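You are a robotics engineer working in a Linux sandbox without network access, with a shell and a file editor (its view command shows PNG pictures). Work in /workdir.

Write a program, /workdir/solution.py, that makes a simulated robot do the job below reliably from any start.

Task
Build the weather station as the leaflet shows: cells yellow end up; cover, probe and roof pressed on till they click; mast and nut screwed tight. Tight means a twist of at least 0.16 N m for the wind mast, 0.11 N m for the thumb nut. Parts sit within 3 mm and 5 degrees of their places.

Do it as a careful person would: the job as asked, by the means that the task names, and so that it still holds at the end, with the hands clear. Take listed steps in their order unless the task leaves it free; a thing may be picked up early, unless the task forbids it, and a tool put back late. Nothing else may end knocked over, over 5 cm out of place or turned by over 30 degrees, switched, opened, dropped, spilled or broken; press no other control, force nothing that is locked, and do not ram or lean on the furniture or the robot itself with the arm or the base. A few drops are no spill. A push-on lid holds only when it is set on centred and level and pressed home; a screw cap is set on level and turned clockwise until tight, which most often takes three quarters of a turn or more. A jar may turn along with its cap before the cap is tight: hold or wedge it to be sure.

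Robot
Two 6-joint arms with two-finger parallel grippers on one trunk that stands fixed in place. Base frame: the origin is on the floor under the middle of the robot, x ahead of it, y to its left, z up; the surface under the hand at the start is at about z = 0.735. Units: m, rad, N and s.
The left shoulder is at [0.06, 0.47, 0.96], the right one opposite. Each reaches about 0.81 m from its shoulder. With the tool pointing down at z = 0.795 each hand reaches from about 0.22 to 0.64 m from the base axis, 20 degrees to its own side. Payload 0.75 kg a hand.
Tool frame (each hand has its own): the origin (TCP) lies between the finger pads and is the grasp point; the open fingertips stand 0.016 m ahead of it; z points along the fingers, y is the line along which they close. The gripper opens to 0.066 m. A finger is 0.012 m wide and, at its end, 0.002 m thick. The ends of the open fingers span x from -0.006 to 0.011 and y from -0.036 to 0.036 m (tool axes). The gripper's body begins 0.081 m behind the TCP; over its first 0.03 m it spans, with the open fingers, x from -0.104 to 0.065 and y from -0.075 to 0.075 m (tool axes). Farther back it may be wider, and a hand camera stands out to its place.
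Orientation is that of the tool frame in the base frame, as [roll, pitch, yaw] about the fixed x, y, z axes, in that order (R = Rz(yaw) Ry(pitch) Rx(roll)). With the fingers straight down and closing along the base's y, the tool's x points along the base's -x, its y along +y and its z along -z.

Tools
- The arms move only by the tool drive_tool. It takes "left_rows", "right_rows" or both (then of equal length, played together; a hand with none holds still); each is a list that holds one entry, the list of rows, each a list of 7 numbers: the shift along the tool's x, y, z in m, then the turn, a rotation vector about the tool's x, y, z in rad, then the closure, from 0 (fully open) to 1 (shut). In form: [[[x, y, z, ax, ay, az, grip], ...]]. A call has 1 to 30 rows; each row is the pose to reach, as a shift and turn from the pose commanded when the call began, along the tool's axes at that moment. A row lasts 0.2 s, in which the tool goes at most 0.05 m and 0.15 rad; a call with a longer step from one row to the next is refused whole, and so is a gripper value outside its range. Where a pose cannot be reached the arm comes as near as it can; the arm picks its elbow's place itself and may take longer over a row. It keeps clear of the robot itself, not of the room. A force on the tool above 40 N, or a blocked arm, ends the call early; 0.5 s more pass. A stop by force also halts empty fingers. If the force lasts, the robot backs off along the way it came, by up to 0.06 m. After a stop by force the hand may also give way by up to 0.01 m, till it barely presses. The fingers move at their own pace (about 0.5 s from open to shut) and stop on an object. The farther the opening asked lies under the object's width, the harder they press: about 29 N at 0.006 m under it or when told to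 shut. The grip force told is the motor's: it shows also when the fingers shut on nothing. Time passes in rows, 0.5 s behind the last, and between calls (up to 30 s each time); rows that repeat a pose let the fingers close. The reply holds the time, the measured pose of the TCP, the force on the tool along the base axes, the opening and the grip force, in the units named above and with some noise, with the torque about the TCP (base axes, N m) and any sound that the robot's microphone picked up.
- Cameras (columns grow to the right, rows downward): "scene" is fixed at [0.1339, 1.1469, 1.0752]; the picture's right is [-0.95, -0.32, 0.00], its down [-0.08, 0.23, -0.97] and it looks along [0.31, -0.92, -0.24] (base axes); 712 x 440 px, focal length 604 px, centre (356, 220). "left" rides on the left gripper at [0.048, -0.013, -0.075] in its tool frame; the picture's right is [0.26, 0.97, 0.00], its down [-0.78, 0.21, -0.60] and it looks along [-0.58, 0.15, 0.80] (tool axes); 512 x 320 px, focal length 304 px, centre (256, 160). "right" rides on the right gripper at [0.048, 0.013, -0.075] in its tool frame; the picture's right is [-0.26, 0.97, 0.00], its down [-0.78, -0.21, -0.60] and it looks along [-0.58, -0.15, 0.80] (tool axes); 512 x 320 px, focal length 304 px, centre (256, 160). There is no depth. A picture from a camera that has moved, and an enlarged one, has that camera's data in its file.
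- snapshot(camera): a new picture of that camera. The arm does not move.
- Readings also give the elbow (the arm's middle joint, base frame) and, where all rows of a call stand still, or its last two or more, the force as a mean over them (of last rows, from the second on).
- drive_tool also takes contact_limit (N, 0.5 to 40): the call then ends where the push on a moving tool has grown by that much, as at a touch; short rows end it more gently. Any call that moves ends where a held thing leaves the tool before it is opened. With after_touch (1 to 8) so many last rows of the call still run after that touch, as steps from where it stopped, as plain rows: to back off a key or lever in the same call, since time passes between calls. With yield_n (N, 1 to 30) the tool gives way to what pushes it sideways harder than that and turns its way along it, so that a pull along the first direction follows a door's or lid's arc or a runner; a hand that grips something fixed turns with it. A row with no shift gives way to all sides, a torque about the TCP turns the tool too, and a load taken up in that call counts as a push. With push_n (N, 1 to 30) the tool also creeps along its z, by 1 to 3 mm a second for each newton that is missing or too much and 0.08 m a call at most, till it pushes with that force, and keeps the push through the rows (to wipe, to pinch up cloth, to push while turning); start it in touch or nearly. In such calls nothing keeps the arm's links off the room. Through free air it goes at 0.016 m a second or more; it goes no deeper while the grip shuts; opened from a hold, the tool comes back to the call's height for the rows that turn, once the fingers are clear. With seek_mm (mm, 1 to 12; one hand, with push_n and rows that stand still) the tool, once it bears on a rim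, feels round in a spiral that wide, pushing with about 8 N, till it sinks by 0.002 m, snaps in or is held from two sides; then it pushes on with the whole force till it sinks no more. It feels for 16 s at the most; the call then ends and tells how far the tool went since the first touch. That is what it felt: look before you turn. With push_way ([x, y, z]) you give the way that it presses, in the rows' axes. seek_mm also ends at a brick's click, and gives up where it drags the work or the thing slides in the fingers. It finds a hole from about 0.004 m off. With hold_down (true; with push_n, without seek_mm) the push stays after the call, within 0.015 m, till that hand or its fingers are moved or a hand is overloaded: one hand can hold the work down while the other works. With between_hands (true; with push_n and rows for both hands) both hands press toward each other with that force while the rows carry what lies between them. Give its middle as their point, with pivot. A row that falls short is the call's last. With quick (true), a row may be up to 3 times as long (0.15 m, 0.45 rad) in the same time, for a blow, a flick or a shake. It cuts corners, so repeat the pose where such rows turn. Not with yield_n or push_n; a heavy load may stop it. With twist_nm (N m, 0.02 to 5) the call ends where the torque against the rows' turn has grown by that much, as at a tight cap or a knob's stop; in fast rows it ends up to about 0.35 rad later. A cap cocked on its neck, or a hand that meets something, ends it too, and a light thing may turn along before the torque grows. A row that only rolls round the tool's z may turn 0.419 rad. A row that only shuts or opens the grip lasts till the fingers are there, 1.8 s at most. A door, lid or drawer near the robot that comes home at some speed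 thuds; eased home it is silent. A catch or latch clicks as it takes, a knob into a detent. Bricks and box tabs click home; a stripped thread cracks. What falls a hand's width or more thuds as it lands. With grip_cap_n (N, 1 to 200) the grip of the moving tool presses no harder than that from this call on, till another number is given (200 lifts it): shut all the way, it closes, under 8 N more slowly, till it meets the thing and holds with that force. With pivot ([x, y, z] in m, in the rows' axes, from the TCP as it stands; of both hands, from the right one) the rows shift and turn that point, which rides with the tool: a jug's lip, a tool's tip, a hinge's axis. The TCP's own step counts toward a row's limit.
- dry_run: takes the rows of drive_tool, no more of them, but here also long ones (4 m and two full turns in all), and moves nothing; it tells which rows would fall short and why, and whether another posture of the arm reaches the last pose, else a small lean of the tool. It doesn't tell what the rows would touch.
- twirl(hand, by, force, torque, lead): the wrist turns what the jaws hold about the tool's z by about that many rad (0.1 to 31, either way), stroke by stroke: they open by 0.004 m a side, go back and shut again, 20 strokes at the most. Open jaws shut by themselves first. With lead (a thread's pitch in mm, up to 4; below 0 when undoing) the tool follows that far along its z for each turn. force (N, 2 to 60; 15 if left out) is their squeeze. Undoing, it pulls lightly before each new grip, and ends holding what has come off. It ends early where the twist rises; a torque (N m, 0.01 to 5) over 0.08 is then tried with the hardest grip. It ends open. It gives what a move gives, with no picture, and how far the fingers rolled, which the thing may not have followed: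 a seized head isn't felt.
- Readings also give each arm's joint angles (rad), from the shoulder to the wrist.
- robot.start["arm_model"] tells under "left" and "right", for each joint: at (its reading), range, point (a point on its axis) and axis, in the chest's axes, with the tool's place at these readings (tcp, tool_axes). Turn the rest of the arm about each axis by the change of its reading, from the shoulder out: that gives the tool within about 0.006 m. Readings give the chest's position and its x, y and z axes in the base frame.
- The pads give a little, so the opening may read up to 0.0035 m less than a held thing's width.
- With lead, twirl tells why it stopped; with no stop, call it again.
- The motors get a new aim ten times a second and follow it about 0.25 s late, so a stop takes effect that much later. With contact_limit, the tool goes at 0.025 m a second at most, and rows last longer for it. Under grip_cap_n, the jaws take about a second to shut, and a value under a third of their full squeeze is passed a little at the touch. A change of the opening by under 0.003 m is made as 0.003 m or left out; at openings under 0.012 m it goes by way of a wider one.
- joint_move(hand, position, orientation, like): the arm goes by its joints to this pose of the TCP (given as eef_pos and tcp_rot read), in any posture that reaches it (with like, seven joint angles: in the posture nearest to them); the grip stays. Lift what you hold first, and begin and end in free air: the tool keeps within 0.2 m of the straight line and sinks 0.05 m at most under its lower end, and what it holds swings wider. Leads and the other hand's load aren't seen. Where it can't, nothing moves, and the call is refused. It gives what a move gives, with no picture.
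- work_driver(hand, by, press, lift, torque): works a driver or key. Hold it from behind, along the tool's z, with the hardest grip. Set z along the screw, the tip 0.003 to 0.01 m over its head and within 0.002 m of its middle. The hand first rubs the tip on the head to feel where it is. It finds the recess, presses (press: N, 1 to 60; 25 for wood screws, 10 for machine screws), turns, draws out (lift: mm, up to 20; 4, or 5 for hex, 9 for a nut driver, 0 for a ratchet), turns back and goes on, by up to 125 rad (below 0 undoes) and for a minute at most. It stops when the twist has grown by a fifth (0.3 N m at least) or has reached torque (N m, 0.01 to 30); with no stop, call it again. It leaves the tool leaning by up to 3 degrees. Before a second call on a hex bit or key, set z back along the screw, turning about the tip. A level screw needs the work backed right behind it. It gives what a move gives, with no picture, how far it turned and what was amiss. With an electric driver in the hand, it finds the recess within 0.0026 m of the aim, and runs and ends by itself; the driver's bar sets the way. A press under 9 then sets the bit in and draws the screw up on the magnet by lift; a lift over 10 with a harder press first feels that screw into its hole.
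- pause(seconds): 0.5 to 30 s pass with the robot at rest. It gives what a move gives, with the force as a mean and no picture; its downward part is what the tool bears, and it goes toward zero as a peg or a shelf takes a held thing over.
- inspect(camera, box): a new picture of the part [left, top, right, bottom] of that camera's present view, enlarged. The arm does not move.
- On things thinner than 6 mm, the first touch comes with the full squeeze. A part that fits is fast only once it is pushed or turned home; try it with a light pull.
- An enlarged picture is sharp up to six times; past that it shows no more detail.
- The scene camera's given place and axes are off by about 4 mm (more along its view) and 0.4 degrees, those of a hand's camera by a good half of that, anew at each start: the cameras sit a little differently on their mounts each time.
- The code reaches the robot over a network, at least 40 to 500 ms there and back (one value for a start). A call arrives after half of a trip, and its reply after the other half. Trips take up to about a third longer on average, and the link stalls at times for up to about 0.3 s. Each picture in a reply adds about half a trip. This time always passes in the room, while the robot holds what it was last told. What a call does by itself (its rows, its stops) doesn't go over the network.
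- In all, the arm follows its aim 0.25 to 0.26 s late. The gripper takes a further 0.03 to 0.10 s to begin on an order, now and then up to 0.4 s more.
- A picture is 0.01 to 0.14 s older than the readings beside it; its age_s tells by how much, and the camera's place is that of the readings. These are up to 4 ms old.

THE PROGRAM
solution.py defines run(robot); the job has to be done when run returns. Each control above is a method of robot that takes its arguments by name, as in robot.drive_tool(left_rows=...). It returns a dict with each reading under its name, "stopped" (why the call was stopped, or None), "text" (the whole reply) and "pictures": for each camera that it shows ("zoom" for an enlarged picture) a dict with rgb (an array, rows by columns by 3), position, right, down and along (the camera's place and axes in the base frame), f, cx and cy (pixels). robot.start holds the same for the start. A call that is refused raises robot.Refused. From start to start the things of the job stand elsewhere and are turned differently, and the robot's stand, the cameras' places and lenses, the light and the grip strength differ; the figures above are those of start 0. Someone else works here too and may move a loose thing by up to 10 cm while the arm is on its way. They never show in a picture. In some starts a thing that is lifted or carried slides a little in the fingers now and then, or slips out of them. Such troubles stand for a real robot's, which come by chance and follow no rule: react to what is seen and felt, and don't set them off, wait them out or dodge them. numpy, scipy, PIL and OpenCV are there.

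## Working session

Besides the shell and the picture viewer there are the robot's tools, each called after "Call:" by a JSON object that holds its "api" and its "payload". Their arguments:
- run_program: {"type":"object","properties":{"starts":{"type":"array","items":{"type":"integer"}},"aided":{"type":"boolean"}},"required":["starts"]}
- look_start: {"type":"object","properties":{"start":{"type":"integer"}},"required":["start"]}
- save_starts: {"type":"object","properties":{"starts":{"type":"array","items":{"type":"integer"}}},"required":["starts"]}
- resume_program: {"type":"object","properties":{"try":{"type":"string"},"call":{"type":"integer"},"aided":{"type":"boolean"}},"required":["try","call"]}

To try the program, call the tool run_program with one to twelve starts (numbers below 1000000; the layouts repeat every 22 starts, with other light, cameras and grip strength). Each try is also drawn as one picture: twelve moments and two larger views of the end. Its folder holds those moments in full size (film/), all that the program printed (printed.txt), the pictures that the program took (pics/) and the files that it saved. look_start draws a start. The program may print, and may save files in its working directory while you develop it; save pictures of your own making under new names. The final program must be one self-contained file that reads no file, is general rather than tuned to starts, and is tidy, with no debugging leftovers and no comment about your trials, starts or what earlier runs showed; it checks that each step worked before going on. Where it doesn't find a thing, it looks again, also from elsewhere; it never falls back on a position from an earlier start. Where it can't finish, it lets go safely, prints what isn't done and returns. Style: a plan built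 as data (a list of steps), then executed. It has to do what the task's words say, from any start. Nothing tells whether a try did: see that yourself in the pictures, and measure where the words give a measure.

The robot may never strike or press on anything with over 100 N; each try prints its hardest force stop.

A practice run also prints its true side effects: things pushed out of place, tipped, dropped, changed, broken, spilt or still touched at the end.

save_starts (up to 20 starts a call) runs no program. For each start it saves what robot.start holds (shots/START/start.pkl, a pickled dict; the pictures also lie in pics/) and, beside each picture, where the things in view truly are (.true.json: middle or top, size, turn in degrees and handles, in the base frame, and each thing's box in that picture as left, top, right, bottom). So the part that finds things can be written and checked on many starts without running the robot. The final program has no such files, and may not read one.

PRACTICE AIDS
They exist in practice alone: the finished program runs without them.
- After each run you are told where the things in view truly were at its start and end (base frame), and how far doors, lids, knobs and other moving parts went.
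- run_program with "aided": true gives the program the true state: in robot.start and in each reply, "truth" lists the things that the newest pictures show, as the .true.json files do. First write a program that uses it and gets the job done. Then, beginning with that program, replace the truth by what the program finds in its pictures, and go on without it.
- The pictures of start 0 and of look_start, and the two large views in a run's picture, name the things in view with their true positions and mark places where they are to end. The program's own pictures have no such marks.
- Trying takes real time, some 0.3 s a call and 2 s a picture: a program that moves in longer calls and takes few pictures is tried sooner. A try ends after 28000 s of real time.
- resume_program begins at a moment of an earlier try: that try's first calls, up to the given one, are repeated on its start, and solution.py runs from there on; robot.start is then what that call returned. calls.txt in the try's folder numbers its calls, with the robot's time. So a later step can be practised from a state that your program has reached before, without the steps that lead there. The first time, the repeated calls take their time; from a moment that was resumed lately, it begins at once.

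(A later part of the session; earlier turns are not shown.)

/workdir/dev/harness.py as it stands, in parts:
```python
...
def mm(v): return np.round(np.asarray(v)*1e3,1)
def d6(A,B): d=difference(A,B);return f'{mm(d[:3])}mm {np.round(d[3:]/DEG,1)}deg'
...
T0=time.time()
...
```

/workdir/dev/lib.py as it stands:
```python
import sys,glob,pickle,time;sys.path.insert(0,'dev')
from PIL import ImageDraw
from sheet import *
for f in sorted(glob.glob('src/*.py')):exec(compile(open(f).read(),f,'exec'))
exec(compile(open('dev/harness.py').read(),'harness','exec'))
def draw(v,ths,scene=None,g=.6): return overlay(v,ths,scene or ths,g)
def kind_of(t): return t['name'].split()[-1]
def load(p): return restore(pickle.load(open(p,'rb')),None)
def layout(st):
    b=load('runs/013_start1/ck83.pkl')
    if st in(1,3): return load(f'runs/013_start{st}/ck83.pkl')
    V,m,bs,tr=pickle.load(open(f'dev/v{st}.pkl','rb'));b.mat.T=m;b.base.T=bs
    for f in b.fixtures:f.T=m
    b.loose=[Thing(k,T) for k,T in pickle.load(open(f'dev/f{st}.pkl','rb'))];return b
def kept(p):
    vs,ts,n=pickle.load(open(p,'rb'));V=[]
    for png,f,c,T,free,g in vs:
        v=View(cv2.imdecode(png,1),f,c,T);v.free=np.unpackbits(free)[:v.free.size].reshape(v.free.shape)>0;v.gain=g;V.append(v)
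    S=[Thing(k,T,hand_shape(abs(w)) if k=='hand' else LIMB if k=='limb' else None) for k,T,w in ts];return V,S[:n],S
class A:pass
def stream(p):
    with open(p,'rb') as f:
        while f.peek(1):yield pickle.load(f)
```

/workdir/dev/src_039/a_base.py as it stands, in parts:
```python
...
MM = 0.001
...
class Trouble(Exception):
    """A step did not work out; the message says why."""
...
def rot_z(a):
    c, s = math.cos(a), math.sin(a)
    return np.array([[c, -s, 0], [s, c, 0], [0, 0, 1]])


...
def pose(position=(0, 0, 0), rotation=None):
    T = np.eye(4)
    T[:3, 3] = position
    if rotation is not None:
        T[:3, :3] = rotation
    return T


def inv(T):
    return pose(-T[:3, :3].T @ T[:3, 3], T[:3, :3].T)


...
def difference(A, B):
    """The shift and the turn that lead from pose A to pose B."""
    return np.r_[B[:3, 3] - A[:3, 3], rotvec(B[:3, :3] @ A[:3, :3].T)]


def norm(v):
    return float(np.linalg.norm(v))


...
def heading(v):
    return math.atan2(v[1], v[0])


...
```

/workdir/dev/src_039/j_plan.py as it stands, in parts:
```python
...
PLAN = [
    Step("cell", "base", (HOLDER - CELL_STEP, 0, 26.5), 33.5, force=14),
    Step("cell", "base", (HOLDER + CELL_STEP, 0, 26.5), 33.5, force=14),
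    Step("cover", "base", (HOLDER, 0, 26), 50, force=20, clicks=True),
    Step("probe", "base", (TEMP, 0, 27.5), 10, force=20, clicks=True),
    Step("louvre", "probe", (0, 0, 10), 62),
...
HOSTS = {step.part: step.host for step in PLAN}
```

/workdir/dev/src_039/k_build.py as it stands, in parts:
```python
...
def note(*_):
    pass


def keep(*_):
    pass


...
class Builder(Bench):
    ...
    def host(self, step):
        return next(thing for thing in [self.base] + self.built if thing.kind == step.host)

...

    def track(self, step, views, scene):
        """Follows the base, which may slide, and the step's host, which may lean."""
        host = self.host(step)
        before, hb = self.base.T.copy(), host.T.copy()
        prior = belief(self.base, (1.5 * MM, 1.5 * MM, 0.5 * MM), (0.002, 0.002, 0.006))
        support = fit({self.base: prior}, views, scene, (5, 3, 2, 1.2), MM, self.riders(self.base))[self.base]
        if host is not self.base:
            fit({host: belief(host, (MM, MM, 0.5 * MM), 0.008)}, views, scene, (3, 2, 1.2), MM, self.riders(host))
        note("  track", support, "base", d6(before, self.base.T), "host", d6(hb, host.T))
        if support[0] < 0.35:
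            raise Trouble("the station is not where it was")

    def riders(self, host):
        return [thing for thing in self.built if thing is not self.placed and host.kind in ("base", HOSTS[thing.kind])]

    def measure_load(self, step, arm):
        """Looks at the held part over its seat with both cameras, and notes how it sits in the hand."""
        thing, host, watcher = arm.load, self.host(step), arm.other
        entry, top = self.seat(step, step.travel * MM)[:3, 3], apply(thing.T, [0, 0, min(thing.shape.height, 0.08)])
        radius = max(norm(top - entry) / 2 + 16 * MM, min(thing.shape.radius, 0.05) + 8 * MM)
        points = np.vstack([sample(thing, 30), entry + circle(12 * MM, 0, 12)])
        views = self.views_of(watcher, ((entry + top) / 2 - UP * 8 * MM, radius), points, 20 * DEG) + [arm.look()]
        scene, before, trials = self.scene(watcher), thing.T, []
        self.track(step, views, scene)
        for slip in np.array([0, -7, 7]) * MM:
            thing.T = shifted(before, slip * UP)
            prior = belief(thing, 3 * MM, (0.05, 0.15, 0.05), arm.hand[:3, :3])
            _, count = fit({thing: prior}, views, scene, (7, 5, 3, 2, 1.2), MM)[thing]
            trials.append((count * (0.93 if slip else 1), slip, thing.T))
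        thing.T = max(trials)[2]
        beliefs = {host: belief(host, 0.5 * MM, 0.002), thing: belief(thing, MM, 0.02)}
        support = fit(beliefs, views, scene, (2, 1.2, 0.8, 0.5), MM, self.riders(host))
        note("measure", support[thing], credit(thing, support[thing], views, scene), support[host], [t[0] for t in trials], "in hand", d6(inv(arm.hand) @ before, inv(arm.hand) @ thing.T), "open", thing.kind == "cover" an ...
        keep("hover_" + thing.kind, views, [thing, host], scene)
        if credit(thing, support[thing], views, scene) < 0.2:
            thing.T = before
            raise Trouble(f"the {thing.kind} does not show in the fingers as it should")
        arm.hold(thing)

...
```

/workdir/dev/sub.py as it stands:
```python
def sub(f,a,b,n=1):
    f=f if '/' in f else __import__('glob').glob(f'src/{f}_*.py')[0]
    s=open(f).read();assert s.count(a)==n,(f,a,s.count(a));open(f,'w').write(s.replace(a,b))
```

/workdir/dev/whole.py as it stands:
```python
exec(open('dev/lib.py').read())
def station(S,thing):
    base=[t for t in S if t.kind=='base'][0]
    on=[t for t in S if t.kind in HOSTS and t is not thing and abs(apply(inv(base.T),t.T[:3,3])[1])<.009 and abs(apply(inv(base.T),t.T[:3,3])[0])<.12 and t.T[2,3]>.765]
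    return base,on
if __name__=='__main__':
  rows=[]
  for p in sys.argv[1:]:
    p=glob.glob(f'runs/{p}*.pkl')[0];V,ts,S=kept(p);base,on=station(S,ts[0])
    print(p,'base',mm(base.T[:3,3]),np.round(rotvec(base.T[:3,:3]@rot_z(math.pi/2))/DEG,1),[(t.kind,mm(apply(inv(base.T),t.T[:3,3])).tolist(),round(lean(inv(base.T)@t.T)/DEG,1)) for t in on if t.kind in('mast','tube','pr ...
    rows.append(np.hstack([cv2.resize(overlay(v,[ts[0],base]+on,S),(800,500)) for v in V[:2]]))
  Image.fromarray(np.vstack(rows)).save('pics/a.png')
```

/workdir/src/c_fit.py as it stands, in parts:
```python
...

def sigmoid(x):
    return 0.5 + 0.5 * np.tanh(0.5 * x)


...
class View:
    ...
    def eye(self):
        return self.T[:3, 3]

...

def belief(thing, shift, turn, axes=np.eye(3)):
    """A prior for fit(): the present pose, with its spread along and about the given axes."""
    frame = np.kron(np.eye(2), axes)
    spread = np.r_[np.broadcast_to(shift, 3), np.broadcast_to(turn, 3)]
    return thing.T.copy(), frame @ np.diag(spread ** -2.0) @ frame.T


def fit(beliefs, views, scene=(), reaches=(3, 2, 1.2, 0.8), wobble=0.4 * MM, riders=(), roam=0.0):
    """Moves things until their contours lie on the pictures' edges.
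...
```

View /workdir/pics/a.png

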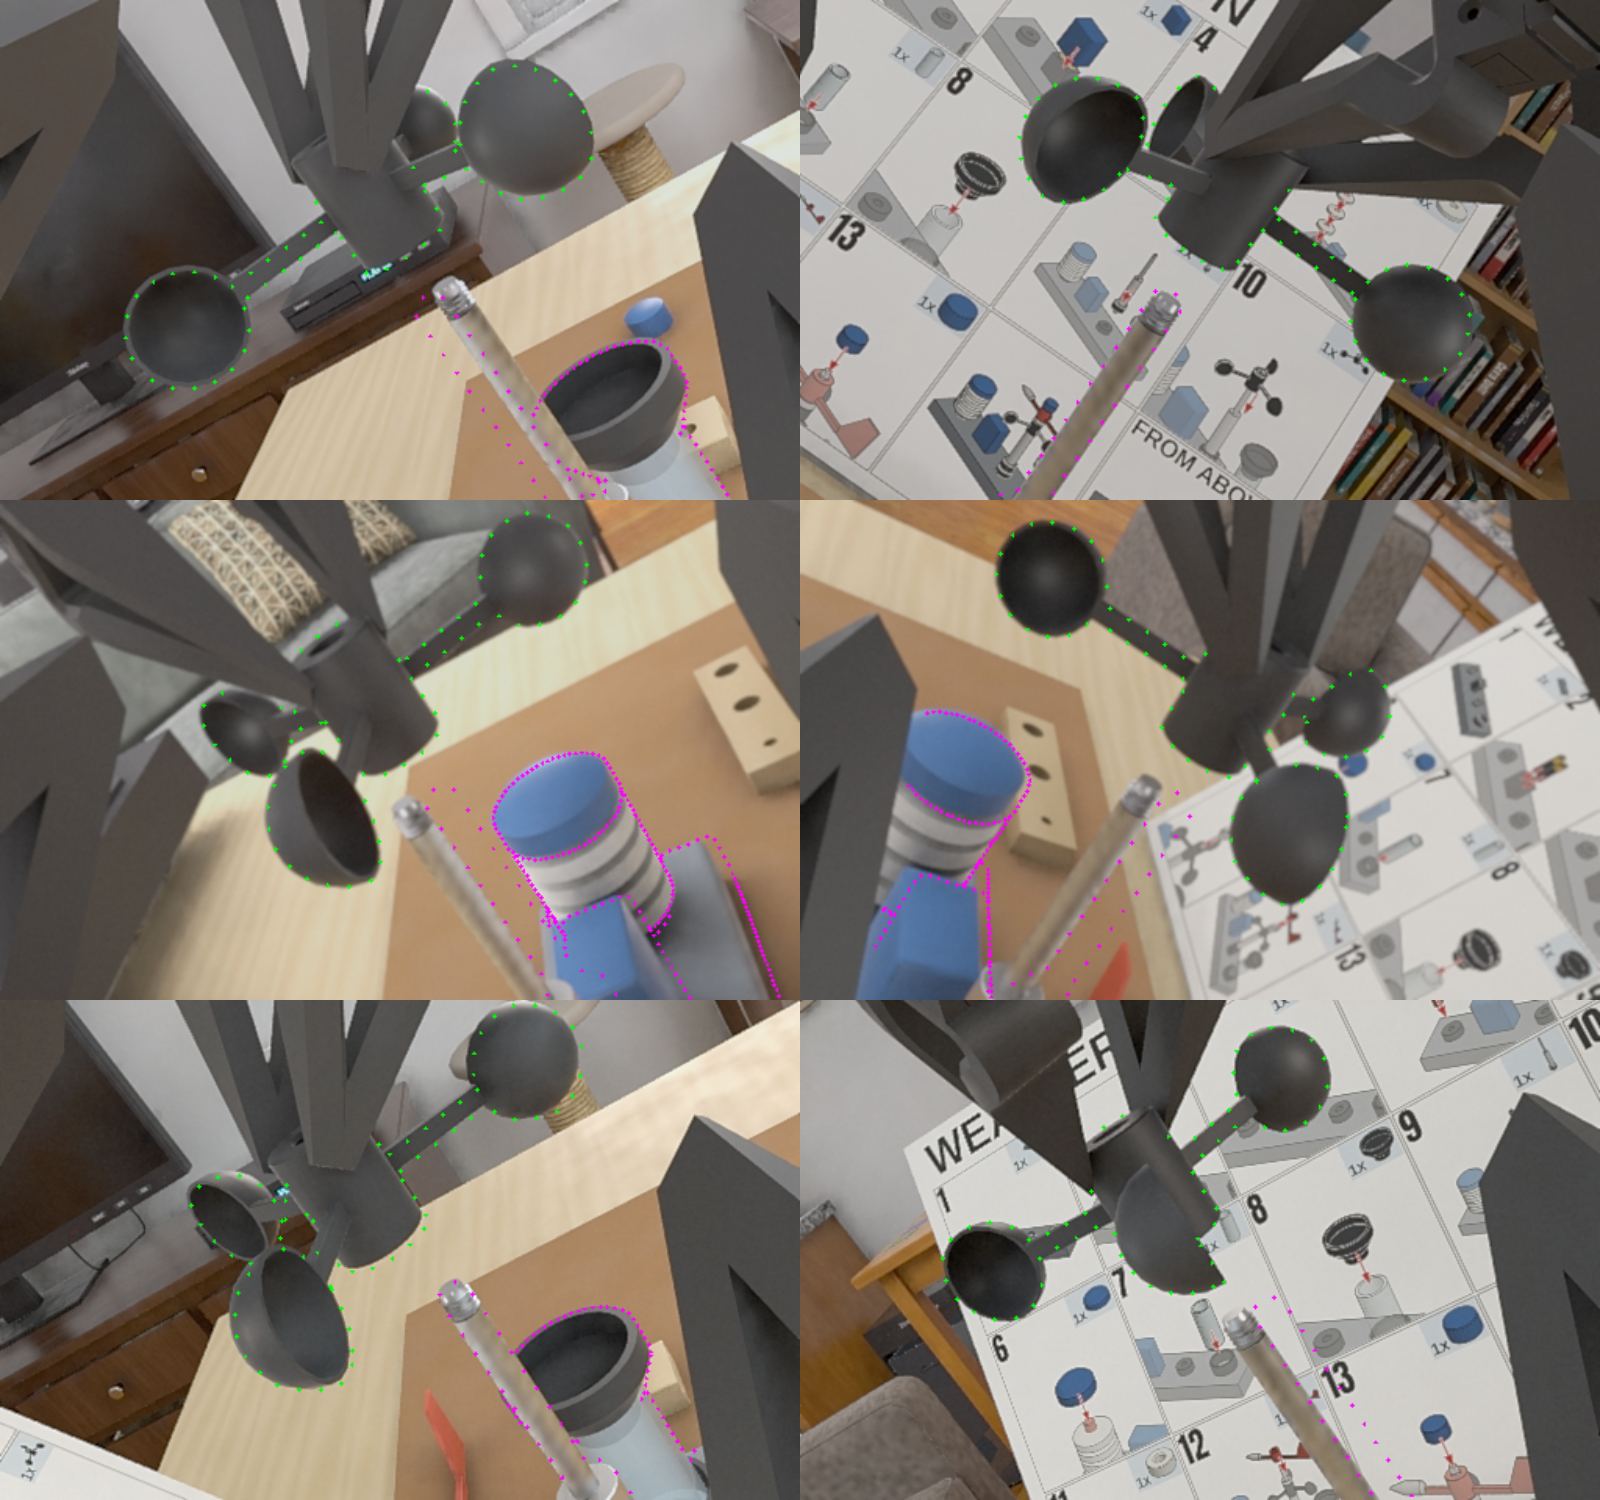

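```bash
cd /workdir; export OMP_NUM_THREADS=1 OPENBLAS_NUM_THREADS=1; cat src/e_search.py
```

```text
# ------------------------------------------------------------ finding things

VOXEL = 3 * MM
TABLE_HEIGHT, TABLE_AREA = 0.735, np.array([[0.20, -0.57], [0.80, 0.72]])
# The ways a part may rest: (tip about x, tip about y, yaw steps, degrees that they span).
UPRIGHT, UPSIDE_DOWN = (0, 0, 1, 360), (180, 0, 1, 360)
RESTS = {
    "cell": [UPRIGHT, (0, 90, 16, 360), UPSIDE_DOWN],
    "cover": [(90, 0, 12, 180), (0, 90, 12, 180), (0, 0, 12, 180)],
    "probe": [UPRIGHT, (0, 90, 16, 180)],
    "louvre": [UPRIGHT, UPSIDE_DOWN],
    "roof": [UPRIGHT, (160, 0, 6, 360)],
    "tube": [UPRIGHT, (0, 90, 12, 180)],
    "funnel": [UPRIGHT, (0, 59, 12, 360), UPSIDE_DOWN],
    "mast": [UPRIGHT, (0, 94, 48, 360)],
    "rotor": [(0, 0, 12, 120), (180, 0, 12, 120)],
    "ring": [UPRIGHT, (0, 40, 6, 360), (0, 90, 4, 180)],
    "vane": [(0, 0, 48, 360), (80, 0, 48, 360), (-80, 0, 48, 360)],
    "nut": [UPRIGHT, (0, 90, 8, 360), UPSIDE_DOWN],
}


def resting(kind, rotation, place):
    """The pose in which a part, turned so, has its middle over `place` and its lowest point at its height."""
    shape = SHAPES[kind]
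    middle = rotation @ shape.middle
    return pose(np.asarray(place) - [middle[0], middle[1], (shape.points @ rotation[2]).min()], rotation)


def gather_votes(views, colours, area, heights):
    """For each colour, how much of it the views show at each voxel: arrays by z, y and x."""
    size = tuple(int(n) for n in (area[1] - area[0]) / VOXEL)
    total = np.zeros((len(heights), size[1], size[0], len(colours) + 1), np.float32)
    for view in views:
        rgb = cv2.GaussianBlur(view.rgb, (0, 0), 0.7) * view.gain
        layers = np.dstack([likeness(rgb, c) * view.free for c in colours] + [view.free]).astype(np.float32)
        lens = np.array([[view.f, 0, view.centre[0] - 0.5], [0, view.f, view.centre[1] - 0.5], [0, 0, 1]])
        for k, z in enumerate(heights):
            M = lens @ inv(view.T)[:3] @ [[VOXEL, 0, area[0, 0]], [0, VOXEL, area[0, 1]], [0, 0, z], [0, 0, 1]]
            depth = (M[2, 0] * np.arange(size[0]) + M[2, 1] * np.arange(size[1])[:, None] + M[2, 2])[..., None]
            weight = np.where(depth > 0.05, 0.09 / (0.03 + depth ** 2), 0).astype(np.float32)
            total[k] += weight * cv2.warpPerspective(layers, M, size, flags=cv2.INTER_LINEAR | cv2.WARP_INVERSE_MAP)
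    return {c: total[..., k] / (total[..., -1] + 0.2) for k, c in enumerate(colours)}


@functools.cache
def stencils(kind):
    """For each way of resting: its rotation, and weighted voxels in and around the part."""
    shape, found, chance = SHAPES[kind], [], np.random.default_rng(0)
    low, high = shape.points.min(0) - 9 * MM, shape.points.max(0) + 9 * MM
    cloud = chance.uniform(low, high, (30000, 3))
    gap, groups = shape.distance(cloud), []
    colours = sorted({p.colour for p in shape.solids} - {"steel"})
    for colour in colours:
        own = np.min([p.distance(cloud) for p in shape.solids if p.colour == colour], 0)
        groups += [(colour, cloud[own < 0.2 * MM][:120 // len(colours)], 1 / len(colours)),
                   (colour, cloud[(gap > 4 * MM) & (own < 9 * MM)][:200 // len(colours)], -1 / len(colours))]
    for about_x, about_y, steps, span in RESTS[kind]:
        for yaw in np.arange(steps) * span / steps:
            R = rot_z(yaw * DEG) @ rot_y(about_y * DEG) @ rot_x(about_x * DEG)
            entries = []
            for colour, points, weight in groups:
                cells = np.round(apply(resting(kind, R, (0, 0, -VOXEL / 2)), points) / VOXEL).astype(int)
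                cells = cells[(cells[:, 2] >= 0) & (cells[:, 2] < 25)]
                entries += [(colour, cell, weight / len(cells)) for cell in cells]
            found.append((R, entries))
    return found


def likely_poses(kind, votes, area, mat, count):
    """The poses on the mat or the table at which the votes look most like this part."""
    pad, found = 36, []
    colours = {p.colour for p in SHAPES[kind].solids} - {"steel"}
    padded = {c: np.pad(votes[c], ((0, 0), (pad, pad), (pad, pad))) for c in colours}
    rows, columns = next(iter(votes.values())).shape[1:]
    places = np.dstack(np.meshgrid(np.arange(columns), np.arange(rows))) * VOXEL + area[0]
    off_mat = mat.shape.distance(apply(inv(mat.T), np.dstack([places, np.full((rows, columns), mat.middle[2])])))
    for lift, allowed in ((0, off_mat > -4 * MM), (3, off_mat < 15 * MM)):
        seeds = np.any([votes[c][lift:lift + 16].max(0) > 0.4 for c in colours], 0)
        v, u = np.nonzero(allowed & ndimage.maximum_filter(seeds, 1 + 2 * int(SHAPES[kind].radius / 3 / VOXEL)))
        index = np.ravel_multi_index((lift, v + pad, u + pad), next(iter(padded.values())).shape)
        for R, entries in stencils(kind) if len(index) else ():
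            score = np.zeros(len(index), np.float32)
            for colour, (x, y, z), weight in entries:
                score += weight * padded[colour].ravel()[index + (z * (rows + 2 * pad) + y) * (columns + 2 * pad) + x]
            for _ in range(count):
                best = np.argmax(score)
                ground = mat.T[2, 3] - MAT_THICKNESS + lift * VOXEL
                found.append((float(score[best]), resting(kind, R, np.r_[places[v[best], u[best]], ground])))
                score[np.hypot(v - v[best], u - u[best]) < 7] = -1
    spots = []
    for score, T in sorted(found, key=lambda item: -item[0]):
        thing = Thing(kind, T)
        spot = next((s for s in spots if norm((s[0].middle - thing.middle)[:2]) < 22 * MM), None)
        if score > 0.12 and spot is None and len(spots) < count:
            spots.append([thing])
        elif score > 0.12 and spot and len(spot) < 4 and all(norm(t.T[2] - T[2]) > 0.002 or
                                                             t.T[:3, 0] @ T[:3, 0] + t.T[:3, 2] @ T[:3, 2] < 0.3 for t in spot):
            spot.append(thing)
    guesses = [thing for spot in spots for thing in spot]
    if kind in ("probe", "mast"):
        guesses.append(Thing(kind, mat.T @ pose(np.array(HOMES[kind][1]) * MM)))
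    return guesses


def heights_over_ground(points, mat):
    local = apply(inv(mat.T), points)
    on_mat = (np.abs(local[..., :2]) < mat.shape.points[:, :2].max(0)).all(-1)
    return local[..., 2] + np.where(on_mat, 0, MAT_THICKNESS)


def at_home(thing, mat):
    """Whether a part stands in its holder."""
    return thing.kind in HOMES and lean(thing.T) < 15 * DEG \
        and norm(apply(inv(mat.T), thing.T[:3, 3]) - np.array(HOMES[thing.kind][1]) * MM) < 8 * MM


def on_edge(thing, mat):
    """Whether a part lies across the mat's edge."""
    return np.ptp(heights_over_ground(apply(thing.T, thing.shape.points) * [1, 1, 0], mat)) > 0.8 * MAT_THICKNESS


def resting_belief(thing, mat, shift):
    """A prior for a part that rests where it was last thought to be, give or take `shift`."""
    tip = 0.2 if on_edge(thing, mat) or 0.15 < abs(thing.T[2, 2]) < 0.99 or thing.kind == "vane" else 0.03
    return belief(thing, (shift, shift, 3 * MM), (tip, tip, 0.2))


def grounded_belief(thing, mat):
    """A prior for a part that has been fitted roughly; one that seems to rest squarely is first set so."""
    up = thing.T[2, :3]
    square = np.eye(3)[np.argmax(np.abs(up))] * np.sign(up[np.argmax(np.abs(up))])
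    if thing.kind != "cover" and abs(square[2]) < 0.5:
        square = unit(up * [1, 1, 0])
    if on_edge(thing, mat) or thing.kind == "vane" or at_home(thing, mat) or square @ up < math.cos(13 * DEG):
        return resting_belief(thing, mat, 2 * MM)
    thing.T = turned(thing.T, swing(thing.T[:3, :3] @ square, UP), thing.middle)
    thing.T[2, 3] -= heights_over_ground(apply(thing.T, thing.shape.points), mat).min()
    return belief(thing, (2 * MM, 2 * MM, 0.8 * MM), (0.003, 0.003, 0.1))


def best_views(thing, views, count):
    """The views that show most of a thing."""
    points = apply(thing.T, thing.shape.skin[::max(1, len(thing.shape.skin) // 60)])
    worth = [view.shows(view.project(points)).mean() ** 2 * view.f / view.depth(thing.middle)
             if view.depth(thing.middle) > 0.05 else 0 for view in views]
    return [views[i] for i in np.argsort(worth)[::-1][:count] if worth[i] > 0.15 * max(worth)]


def colouring(thing, views, scene, unseen=0.0):
    """How well the pixels that a thing would cover have its colours, from 0 to 1."""
    shares = {}
    for view in views:
        eye, around = view.eye, in_line(view.eye, thing, scene)
        corners = view.project(apply(thing.T, thing.shape.points))
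        pixels = np.dstack(np.meshgrid(*np.linspace(corners.min(0), corners.max(0), 22).T)).reshape(-1, 2)
        pixels = pixels[view.shows(pixels)]
        if len(pixels) == 0:
            continue
        pieces, rays = [(p, thing.T) for p in thing.shape.solids] + around, view.rays(pixels)
        entries = np.array([p.entry((eye - T[:3, 3]) @ T[:3, :3], rays @ T[:3, :3]) for p, T in pieces])
        front, rgb = np.where(np.isfinite(entries.min(0)), entries.argmin(0), -1), view.colours(pixels[None])[0]
        for k, piece in enumerate(thing.shape.solids):
            if piece.colour != "steel":
                shares.setdefault(piece.colour, []).extend(likeness(rgb[front == k], piece.colour))
    means = [np.mean(share) for share in shares.values() if len(share) > 8]
    return float(np.prod(means)) ** (1 / len(means)) if means else unseen


def openness(cover, views):
    """Above zero if the cover's foot looks open or its head looks shut; None if neither end shows."""
    grid = np.array(list(itertools.product(np.linspace(-17, 17, 9), np.linspace(-8, 8, 5)))) * MM
    signs = []
    for view, (sign, z) in itertools.product(views, ((1, 0.0), (-1, cover.shape.height))):
        points = apply(cover.T, np.c_[grid, np.full(len(grid), z)])
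        facing, pixels = -sign * unit(view.T[:3, 3] - points.mean(0)) @ cover.T[:3, 2], view.project(points)
        if facing > 0.25 and view.shows(pixels).all():
            rgb = view.colours(pixels[None])[0]
            if np.median(rgb[:, 2] - rgb[:, 0]) > 5:
                signs.append(sign * math.log(78 / np.percentile(rgb[:, 2], 30)))
    return float(np.mean(signs)) if signs else None


def turn_over(thing):
    """Swaps a part's two ends."""
    thing.T = turned(thing.T, math.pi * thing.T[:3, 1], thing.middle)


def overlap(a, b):
    """How deep two things reach into each other."""
    if norm(a.middle - b.middle) > a.shape.radius + b.shape.radius:
        return 0.0
    return max(-x.shape.distance(apply(inv(x.T) @ y.T, np.vstack([y.shape.skin, y.shape.middle]))).min()
               for x, y in ((a, b), (b, a)))


def clear_votes(votes, corner, thing):
    """Takes away the votes on, over and under a known thing."""
    taken = np.zeros(next(iter(votes.values())).shape[1:], np.uint8)
    for piece in thing.shape.solids:
        cells = np.round((apply(thing.T, piece.points)[:, :2] - corner) / VOXEL).astype(np.int32)
        cv2.fillConvexPoly(taken, cv2.convexHull(cells), 1)
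    for volume in votes.values():
        volume[:, ndimage.maximum_filter(taken, 11 if thing.kind == "leaflet" else 3) > 0] = 0


def rate(thing, views, mat, scene):
    """Fits a guess at a resting part to the views; returns how believable it is, from 0 to 1."""
    views = best_views(thing, views, 7)
    if len(views) < 2 or colouring(thing, views, scene) < 0.2:
        return 0.0
    reaches = (12, 10, 8)[:3 if thing.kind in ("cover", "funnel") else 0] + (6, 4, 2.5, 1.5, 1)
    support, _ = fit({thing: resting_belief(thing, mat, 8 * MM)}, views, scene, reaches)[thing]
    gap = 0 if at_home(thing, mat) else heights_over_ground(apply(thing.T, thing.shape.skin), mat).min()
    usual = 0.8 if thing.T[2, 2] < -0.5 else 1.0
    return usual * support * colouring(thing, views, scene) / (1 + (gap / (7 * MM)) ** 2)


def search(wanted, views, mat, scene, area=TABLE_AREA):
    """Looks for loose parts, given as {kind: number}, that are not among the things of the scene."""
    colours = sorted({p.colour for kind in wanted for p in SHAPES[kind].solids} - {"steel"})
    heights = mat.T[2, 3] - MAT_THICKNESS + VOXEL * (0.5 + np.arange(28))
    votes = gather_votes(views, colours, area, heights)
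    found = []
    for least in (0.55, 0.38, 0.18):
        known = scene + found
        solid = [thing for thing in known if thing.kind not in HOLDERS]
        for thing in solid:
            clear_votes(votes, area[0], thing)
        missing = {kind: number - sum(t.kind == kind for t in found) for kind, number in wanted.items()}
        guesses = [thing for kind, number in missing.items() if number
                   for thing in likely_poses(kind, votes, area, mat, number + 2)]
        for rating, _, thing in sorted(((rate(t, views, mat, known), k, t) for k, t in enumerate(guesses)), reverse=True):
            if rating > least and missing[thing.kind] and all(overlap(thing, other) < 4 * MM for other in solid):
                missing[thing.kind] -= 1
                thing.rating = rating
                found.append(thing)
                solid.append(thing)
    return found


def balance(views):
    """The gains that give the mat, which fills most of the work area, its usual colour."""
    area = np.array(list(itertools.product(np.linspace(0.44, 0.68, 25), np.linspace(-0.35, 0.45, 80), [TABLE_HEIGHT])))
    pixels = [view.project(area)[view.shows(view.project(area))] for view in views]
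    rgb = np.vstack([view.colours(p[None])[0] / view.gain for view, p in zip(views, pixels) if len(p)])
    usual = np.median(rgb, 0)
    for _ in range(4):
        usual = np.median(rgb[np.linalg.norm(rgb - usual, axis=1) < 0.25 * norm(usual)], 0)
    return (np.array([134, 95, 62]) / usual).astype(np.float32)


def find_mat(views):
    votes = gather_votes(views, ["mat"], TABLE_AREA, [TABLE_HEIGHT + MAT_THICKNESS])["mat"][0]
    labels, count = ndimage.label(ndimage.binary_opening(votes > 0.5, iterations=3))
    if count == 0:
        raise Trouble("the mat is nowhere to be seen")
    cells = np.argwhere(labels == 1 + np.argmax(np.bincount(labels.ravel())[1:]))[:, ::-1]
    corners = cv2.boxPoints(cv2.minAreaRect(cells.astype(np.float32))) * VOXEL + TABLE_AREA[0]
    along = max(corners[1] - corners[0], corners[2] - corners[1], key=norm)
    middle = np.r_[corners.mean(0), TABLE_HEIGHT + MAT_THICKNESS]
    mat = Thing("mat", pose(middle, rot_z(heading(along * -np.sign(along[1])))))
    fit({mat: belief(mat, 10 * MM, 0.02)}, views, (), (14, 9, 5, 3, 2))
    return mat


def find_base(views, mat, built):
    """Finds the station's base by the grey rim of its top; the parts `built` on it are given in its frame."""
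    size, found = SHAPES["base"].solids[0].points.max(0), []
    votes = gather_votes(views, ["grey"], TABLE_AREA, [mat.T[2, 3] + size[2]])["grey"][0]
    grid = np.dstack(np.mgrid[-58:59, -58:59][::-1]) * VOXEL
    for yaw in np.arange(0, 180, 3) * DEG:
        outside = (np.abs(grid @ rot_z(yaw)[:2, :2]) - size[:2]).max(-1)
        stencil = np.where(np.abs(outside) < 12 * MM, -np.sign(outside), 0).astype(np.float32)
        _, score, _, place = cv2.minMaxLoc(cv2.filter2D(votes, -1, stencil, borderType=cv2.BORDER_CONSTANT))
        found.append((score, yaw, place))
    _, yaw, place = max(found)
    rated = []
    for turn in (yaw, yaw + math.pi):
        base = Thing("base", pose(np.r_[np.array(place) * VOXEL + TABLE_AREA[0], mat.T[2, 3]], rot_z(turn)))
        prior = belief(base, (10 * MM, 10 * MM, 3 * MM), (0.01, 0.01, 0.05))
        riders = [thing.at(base.T @ thing.T) for thing in built]
        support = fit({base: prior}, best_views(base, views, 16), riders, (8, 5, 3, 2, 1), riders=riders)
        rated.append((support[base][0], turn, base))
    note("base", [round(r[0], 2) for r in rated])
    support, _, base = max(rated)
    if support < 0.45:
        raise Trouble("the station's base is nowhere to be seen")
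    return base
```

```bash
cd /workdir; export OMP_NUM_THREADS=1 OPENBLAS_NUM_THREADS=1; cat > dev/e12.py <<'EOF'
__name__='x';exec(open('dev/whole.py').read())
def nominal(S,thing):
    base,on=station(S,thing);R=base.T;base.T=pose(R[:3,3],rot_z(heading(R[:3,0])));by={'base':base}
    for step in PLAN:
        if step.host not in by: continue
        seat=by[step.host].T@pose(np.array(step.place)*MM)
        c=[t for t in on if t.kind==step.part and norm(t.T[:3,3]-seat[:3,3])<(.006 if t.kind in('cell',) else .014) and (t.kind!='louvre' or abs(t.T[2,3]-seat[2,3])<.006)]
        if c: t=c[0];t.T=seat@pose(rotation=rot_z(heading(seat[:3,:3].T@t.T[:3,0])));by[t.kind]=t
    return base,on
def trial(p,mode):
    V,(thing,host),S=kept(p);base,on=nominal(S,thing);T0=[v.T for v in V];b0=base.T
    s=fit({base:belief(base,(1.5*MM,1.5*MM,1e-6),(1e-6,1e-6,.006))},V,S,(3,2,1.2),2.5*MM,on,mode[0]*MM)[base]
    h=fit({host:belief(host,1e-6,1e-6)},V,S,(3,2,1.2),2*MM,[t for t in on if host.kind in('base',HOSTS[t.kind])],mode[1]*MM)[host]
    return s,h,[mm((inv(a)@v.T)[:2,3]) for a,v in zip(T0,V)],mm(difference(b0,base.T)[:3]),V,thing,host,S
if sys.argv[0].endswith('e12.py'):
  for p in sorted(f for pat in sys.argv[1:] for f in glob.glob(f'runs/039_start{pat}.pkl')):
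    out=p[14:-4].ljust(22)
    for mode in ((10,1e-3),(10,7)):
        s,h,sl,b,*_=trial(p,mode);out+=f' | {s[0]:.2f} h {h[0]:.2f} {h[1]:3} '+' '.join(map(str,sl[:2]))
    print(out,b,flush=True)
EOF
python3 dev/e12.py '26/o[01][0-79]*hover_rotor' '29/o1[0-4]*hover_rotor' '32/*hover_rotor' '2[2-5]/*hover_rotor' 2>&1 | cut -c1-200
```

```text
22/o0945_hover_rotor   | 0.64 h 0.90  45 [ 2.3 -0.5] [-0.4  0.1] | 0.64 h 0.90  45 [ 2.3 -0.5] [-0.4  0.1] [-0.8  0.5  0. ]
22/o0966_hover_rotor   | 0.71 h 0.92  47 [ 1.5 -0.9] [-0.1  1.4] | 0.71 h 0.92  47 [ 1.5 -0.9] [-0.1  1.4] [ 0.2 -0.1 -0. ]
22/o1024_hover_rotor   | 0.73 h 0.91  52 [-0.4 -1.1] [-0.2  0. ] | 0.73 h 0.91  52 [-0.4 -1.1] [-0.2  0. ] [ 0.8  0.  -0. ]
23/o0947_hover_rotor   | 0.71 h 0.94  47 [-0.6 -2. ] [-1.6  1.3] | 0.71 h 0.94  47 [-0.6 -2. ] [-1.6  1.3] [ 1.3 -0.2  0. ]
25/o0907_hover_rotor   | 0.71 h 0.96  51 [0.1 0.5] [-0.5  0.6] | 0.71 h 0.96  51 [0.1 0.5] [-0.5  0.6] [-0.1 -0.2 -0. ]
26/o0949_hover_rotor   | 0.62 h 0.77  37 [-0.4 -1.7] [-1.2 -0.9] | 0.62 h 0.94  45 [-1.8  3.3] [-1.2 -0.9] [ 0.2  0.5 -0. ]
26/o0968_hover_rotor   | 0.72 h 0.69  34 [-0.8  1.2] [ 1.2 -0.2] | 0.72 h 0.84  41 [-0.8  1.2] [-2.3  0.7] [-2.5  0.4 -0. ]
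26/o0983_hover_rotor   | 0.55 h 0.55  26 [0.4 1.7] [-0.4  0.3] | 0.55 h 0.87  41 [-3.1  3.8] [-3.9  1. ] [-0.5  1.2  0. ]
26/o1002_hover_rotor   | 0.59 h 0.64  30 [-0.3 -1.1] [-0.7 -0.3] | 0.59 h 0.83  39 [-4.4 -0.4] [-0.7 -0.3] [-0.2 -0.3 -0. ]
26/o1134_hover_rotor   | 0.69 h 0.88  44 [-1.1  0.2] [-0.   0.3] | 0.69 h 0.86  43 [-1.1  0.2] [-0.   0.3] [-1.9  0.1 -0. ]
26/o1153_hover_rotor   | 0.66 h 0.92  47 [0.2 0.9] [-1.5 -0.6] | 0.66 h 0.92  47 [0.2 0.9] [-1.5 -0.6] [-1.2 -0.6 -0. ]
26/o1168_hover_rotor   | 0.63 h 0.88  42 [-0.9  0.6] [0.2 1.2] | 0.63 h 0.90  43 [-0.9  0.6] [0.2 1.2] [-0.9 -0.7 -0. ]
26/o1184_hover_rotor   | 0.69 h 0.90  44 [0.1 1.3] [-1.8 -1.3] | 0.69 h 0.98  48 [0.1 1.3] [-0.   1.4] [-0.5 -0.9 -0. ]
26/o1315_hover_rotor   | 0.60 h 0.85  41 [-0.3 -0.8] [0.4 3.8] | 0.60 h 0.85  41 [-0.3 -0.8] [0.4 3.8] [-1.   0.9  0. ]
26/o1332_hover_rotor   | 0.68 h 0.94  46 [-1.1  0.4] [-2.  -0.1] | 0.68 h 0.96  47 [-1.1  0.4] [-1.9 -0.1] [ 0.2  1.1 -0. ]
26/o1349_hover_rotor   | 0.67 h 0.94  45 [-0.1 -1.6] [-1.   0.6] | 0.67 h 0.94  45 [-1.5  0.4] [-1.   0.6] [-1.2  1.2 -0. ]
26/o1367_hover_rotor   | 0.63 h 0.96  44 [-1.4  0.7] [-1.1 -1.3] | 0.63 h 0.98  45 [-1.4  0.7] [-1.5 -0.8] [-0.5  2.1 -0. ]
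26/o1498_hover_rotor   | 0.70 h 0.91  41 [0.2 1.7] [ 1.8 -2.8] | 0.70 h 0.91  41 [0.2 1.7] [ 1.8 -2.8] [-1.9 -0.7  0. ]
26/o1515_hover_rotor   | 0.73 h 0.90  44 [2.4 3.1] [ 0.9 -2.1] | 0.73 h 0.90  44 [2.4 3.1] [ 0.9 -2.1] [-1.3 -1.6  0. ]
26/o1531_hover_rotor   | 0.72 h 0.91  39 [1.2 1.5] [ 1.3 -4.1] | 0.72 h 0.91  39 [1.2 1.5] [ 1.4 -4.1] [-2.1 -1.1 -0. ]
26/o1549_hover_rotor   | 0.69 h 0.84  38 [ 1.3 -2.7] [1.4 1.8] | 0.69 h 0.84  38 [ 1.3 -2.7] [1.4 1.8] [-1.6 -0.7  0. ]
26/o1683_hover_rotor   | 0.60 h 0.82  42 [1.  0.5] [2.2 1.5] | 0.60 h 0.86  44 [1.  0.5] [2.2 1.5] [-1.5 -0.7  0. ]
26/o1701_hover_rotor   | 0.62 h 0.87  45 [ 1.1 -0.1] [ 0.3 -0.1] | 0.62 h 0.85  44 [ 1.1 -0.1] [ 0.3 -0.1] [-1.7 -0.9  0. ]
26/o1716_hover_rotor   | 0.60 h 0.90  46 [ 0.4 -0.2] [1.8 0.4] | 0.60 h 0.88  45 [ 0.4 -0.2] [1.7 0.4] [-1.3 -1.1  0. ]
26/o1735_hover_rotor   | 0.63 h 0.81  42 [2.5 0.3] [ 0.8 -0.7] | 0.63 h 0.85  44 [2.5 0.3] [ 0.8 -0.7] [-0.3 -0.7  0. ]
26/o1907_hover_rotor   | 0.77 h 0.83  40 [ 0. -0.] [0.6 0.1] | 0.77 h 0.83  40 [ 0. -0.] [0.6 0.1] [-1.2 -1.1  0. ]
26/o1925_hover_rotor   | 0.77 h 0.92  46 [ 0.4 -0.1] [ 0.2 -0.4] | 0.77 h 0.92  46 [ 0.4 -0.1] [ 0.2 -0.4] [-2.4 -1.4  0. ]
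29/o1089_hover_rotor   | 0.70 h 0.93  41 [ 0.3 -1. ] [ 0.3 -2.8] | 0.70 h 0.95  42 [2.3 1.9] [ 0.3 -2.8] [-0.3  2.1 -0. ]
29/o1108_hover_rotor   | 0.83 h 0.91  42 [1.9 1.6] [ 1.8 -1.6] | 0.83 h 0.91  42 [1.9 1.6] [ 1.8 -1.6] [-0.4  1.8  0. ]
29/o1131_hover_rotor   | 0.76 h 0.88  38 [1.6 1.3] [2.8 1.1] | 0.76 h 0.88  38 [1.6 1.3] [ 2.8 -1.7] [0.1 1.7 0. ]
29/o1150_hover_rotor   | 0.72 h 0.93  40 [ 2.7 -1.6] [0.5 1.2] | 0.72 h 0.93  40 [ 2.8 -1.6] [0.5 1.2] [-1.7  1.4  0. ]
29/o1389_hover_rotor   | 0.68 h 0.88  44 [-1.   0.3] [ 1.5 -0.9] | 0.68 h 0.88  44 [-1.   0.3] [ 1.5 -0.9] [-0.2  1.6 -0. ]
29/o1406_hover_rotor   | 0.70 h 0.87  45 [ 1.5 -0.3] [0.  0.4] | 0.70 h 0.87  45 [ 1.5 -0.3] [0.  0.4] [-1.1  1.5  0. ]
29/o1425_hover_rotor   | 0.75 h 0.96  45 [-0.3  0.6] [ 1.7 -1.2] | 0.75 h 0.96  45 [-0.3  0.6] [ 1.7 -1.2] [-1.4  1.2  0. ]
29/o1445_hover_rotor   | 0.78 h 0.91  40 [0.6 0.5] [ 0.9 -1.5] | 0.78 h 0.91  40 [0.6 0.5] [ 1.  -1.5] [-2.2  0.8  0. ]
32/o0969_hover_rotor   | 0.55 h 0.62  30 [1.  1.6] [ 1.  -0.3] | 0.55 h 0.98  47 [-2.6  0.1] [-1.6  3.5] [-0.3  0.   0. ]
32/o0985_hover_rotor   | 0.65 h 1.00  50 [-1.9  1.4] [-0.3  2.3] | 0.65 h 1.00  50 [-1.9  1.4] [-0.8  1.6] [-1.7 -1.8 -0. ]
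32/o1000_hover_rotor   | 0.77 h 0.92  49 [-1.3  0.5] [-0.7  0. ] | 0.77 h 0.92  49 [-1.3  0.5] [-0.7  0. ] [-0.5 -0.7 -0. ]
```

```bash
cd /workdir; export OMP_NUM_THREADS=1 OPENBLAS_NUM_THREADS=1; cat > /tmp/ed.py <<'EOF'
exec(open('dev/sub.py').read())
s=open('src/k_build.py').read()
a=s.index('    def track(self');b=s.index('    def riders(self')
s=s[:a]+'''    def track(self, step, views, scene):
        """Follows the base, which may slide, and lays the pictures true on the step's host."""
        host, prior = self.host(step), belief(self.base, (1.5 * MM, 1.5 * MM, FIXED), (FIXED, FIXED, 0.006))
        before, v0 = self.base.T.copy(), [v.T for v in views]
        share, _ = fit({self.base: prior}, views, scene, (3, 2, 1.2), 2.5 * MM, self.riders(self.base), 10 * MM)[self.base]
        hs = fit({host: belief(host)}, views, scene, (3, 2, 1.2), 2 * MM, self.riders(host), 7 * MM)
        note("  track", share, hs[host], "base", d6(before, self.base.T), "slips", *[mm((inv(a) @ v.T)[:2, 3]) for a, v in zip(v0, views)])
        if share < 0.35:
            keep("lost", views, [self.base, host], scene)
            raise Trouble("the station is not where it was")

'''+s[b:]
open('src/k_build.py','w').write(s)
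sub('k','{host: belief(host, 0.5 * MM, 0.002), thing','{host: belief(host), thing',2)
sub('c','def belief(thing, shift, turn, axes=np.eye(3)):','def belief(thing, shift=FIXED, turn=FIXED, axes=np.eye(3)):')
sub('c','''def sigmoid(x):''','''FIXED = 1e-6        # the spread of what a fit is to leave as it is


def sigmoid(x):''')
sub('e','(10 * MM, 10 * MM, 3 * MM), (0.01, 0.01, 0.05))','(10 * MM, 10 * MM, MM), (FIXED, FIXED, 0.05))')
EOF
python3 /tmp/ed.py; for s in 22 23 24 25 26 27 28 29 30 31 32 33; do grep -vE "swoop|  low|track" runs/039_start$s/log.txt | grep -B3 -A5 -E "TROUBLE.*(is not where it was|did not get|cannot get)" | grep -E "examine|pre |TROUBLE|width|shut" | head -12 | cut -c1-170 | sed "s/^/$s: /"; done
```

```text
22: examine cell (0.9363057324840764, 147) 0.75 [-0.5 -0.9  0.3]mm [-1.   1.6  0.3]deg [580.6 552.  769.4] 0.08
22: pre (0.639344262295082, 39) 0.19 [-0.2  0.2  0.5]mm [ 0. -0.  0.]deg
22: TROUBLE cell the cell is not where it was
22: examine cell (0.9130434782608695, 147) 0.71 [-0.6 -0.7  0.6]mm [-1.2  1.4  5.4]deg [580.5 552.1 769.6] 0.05
23: pre (1.0, 58) 0.88 [0.3 0.5 0. ]mm [-0.  -0.1 -0. ]deg
23: shut 32.00 34 [-0.8  0.7  0.2]mm [-0.  -0.1 -0.2]deg
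23: TROUBLE tube the station is not where it was
23: examine tube (1.0, 152) 0.87 [-0.9 -1.1 -0.5]mm [-0.3  0.1  7.2]deg [439.3 420.7 779.9] 0.07
26: examine louvre (0.0, 0) 0.00 [ 0.  -0.1  0.6]mm [-0.8 -0.2 -0. ]deg [292.5 335.5 742.1] 0.00
26: TROUBLE louvre the louvre is not where it was
26: examine louvre (0.9768518518518519, 211) 0.74 [-0.3  0.4 -2.1]mm [ 7.5 -0.8  3. ]deg [342.  383.3 742. ] 0.04
26: TROUBLE rotor the station is not where it was
26: examine rotor (0.9050279329608939, 162) 0.71 [-0.2 -0.1  0.4]mm [-0.1  0.4  0.1]deg [449.6 421.  759.2] 0.05
27: examine louvre (0.9953703703703703, 215) 0.81 [-1.  -0.8 -0. ]mm [-1.1  1.4 -1.2]deg [455.6 -28.3 751.2] 0.04
27: pre (0.0, 0) 0.00 [0. 0. 0.]mm [-0. -0. -0.]deg
27: TROUBLE louvre the louvre is not where it was
27: examine louvre (1.0, 216) 0.80 [-1.2 -0.1  0.3]mm [-1.   0.9 -0.4]deg [426.2  27.  751.6] 0.06
27: TROUBLE louvre the station is not where it was
27: TROUBLE louvre the station is not where it was
27: pre (0.9344262295081968, 57) 0.79 [0.8 1.5 0.1]mm [-0.  0. -0.]deg
27: shut 49.90 52 [ 0.3 -0.3  0.2]mm [-0.1 -0.1  0.2]deg
27: TROUBLE louvre the station is not where it was
27: width 0.00
27: TROUBLE mast the fingers did not get the mast
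27: pre (0.9591836734693877, 47) 0.96 [0.8 0.6 0.8]mm [-0.4 -0.3 -0. ]deg
28: TROUBLE louvre the station is not where it was
28: pre (0.9473684210526315, 72) 0.81 [-0.4 -0.  -0. ]mm [ 0.  0. -0.]deg
28: shut 50.50 52 [-0.6 -0.3  0.9]mm [-0.1 -0.4 -0.1]deg
29: examine louvre (1.0, 216) 0.85 [-0.   0.3 -0.1]mm [0.5 0.7 0.3]deg [421.4 317.9 751.4] 0.07
29: pre (0.0, 0) 0.00 [0. 0. 0.]mm [0. 0. 0.]deg
29: TROUBLE louvre the louvre is not where it was
29: examine louvre (1.0, 216) 0.86 [-0.9  0.1  0.7]mm [ 0.2  1.7 -3. ]deg [509.8 303.5 751.6] 0.08
29: examine rotor (0.8068181818181818, 142) 0.64 [-0.8  0.3  0.1]mm [-0.1  0.1  0.2]deg [ 321.1 -123.9  750. ] 0.01
29: pre (0.8382352941176471, 57) 0.68 [ 0.6 -0.7 -0.3]mm [-0.  -0.1  0.2]deg
29: TROUBLE rotor the fingers cannot get at the rotor
29: examine rotor (0.8702702702702703, 161) 0.73 [-1.   0.1  0.4]mm [-0.1  0.6  0.1]deg [ 310.7 -110.5  750.1] 0.03
30: examine ring (0.8174273858921162, 197) 0.62 [-0.4  0.4  0.5]mm [-0.1  0.1 -0.4]deg [ 420.  -189.3  748.9] 0.02
30: pre (0.0, 0) 0.00 [0. 0. 0.]mm [0. 0. 0.]deg
30: TROUBLE ring the ring is not where it was
30: examine ring (0.7634854771784232, 184) 0.40 [-0.2  0.4 -0.6]mm [-0.7  0.7  1.8]deg [ 471.1 -247.3  748.6] 0.01
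32: examine louvre (0.03686635944700461, 8) 0.01 [-6.3  1.9 -1.2]mm [ 0.2  1.3 -1.9]deg [633.4 137.6 750.8] 0.00
32: TROUBLE louvre the louvre is not where it was
32: examine louvre (1.0, 208) 0.81 [-0.2 -0.2 -0.6]mm [0.  1.2 1.7]deg [626.2 170.9 751.6] 0.03
33: pre (0.0, 0) 0.00 [0. 0. 0.]mm [0. 0. 0.]deg
33: TROUBLE cover the cover is not where it was
33: examine cover (0.7375, 118) 0.68 [-0.2  0.6  2.1]mm [0.3 1.6 0.1]deg [441.9 615.1 749.2] 89.90
```

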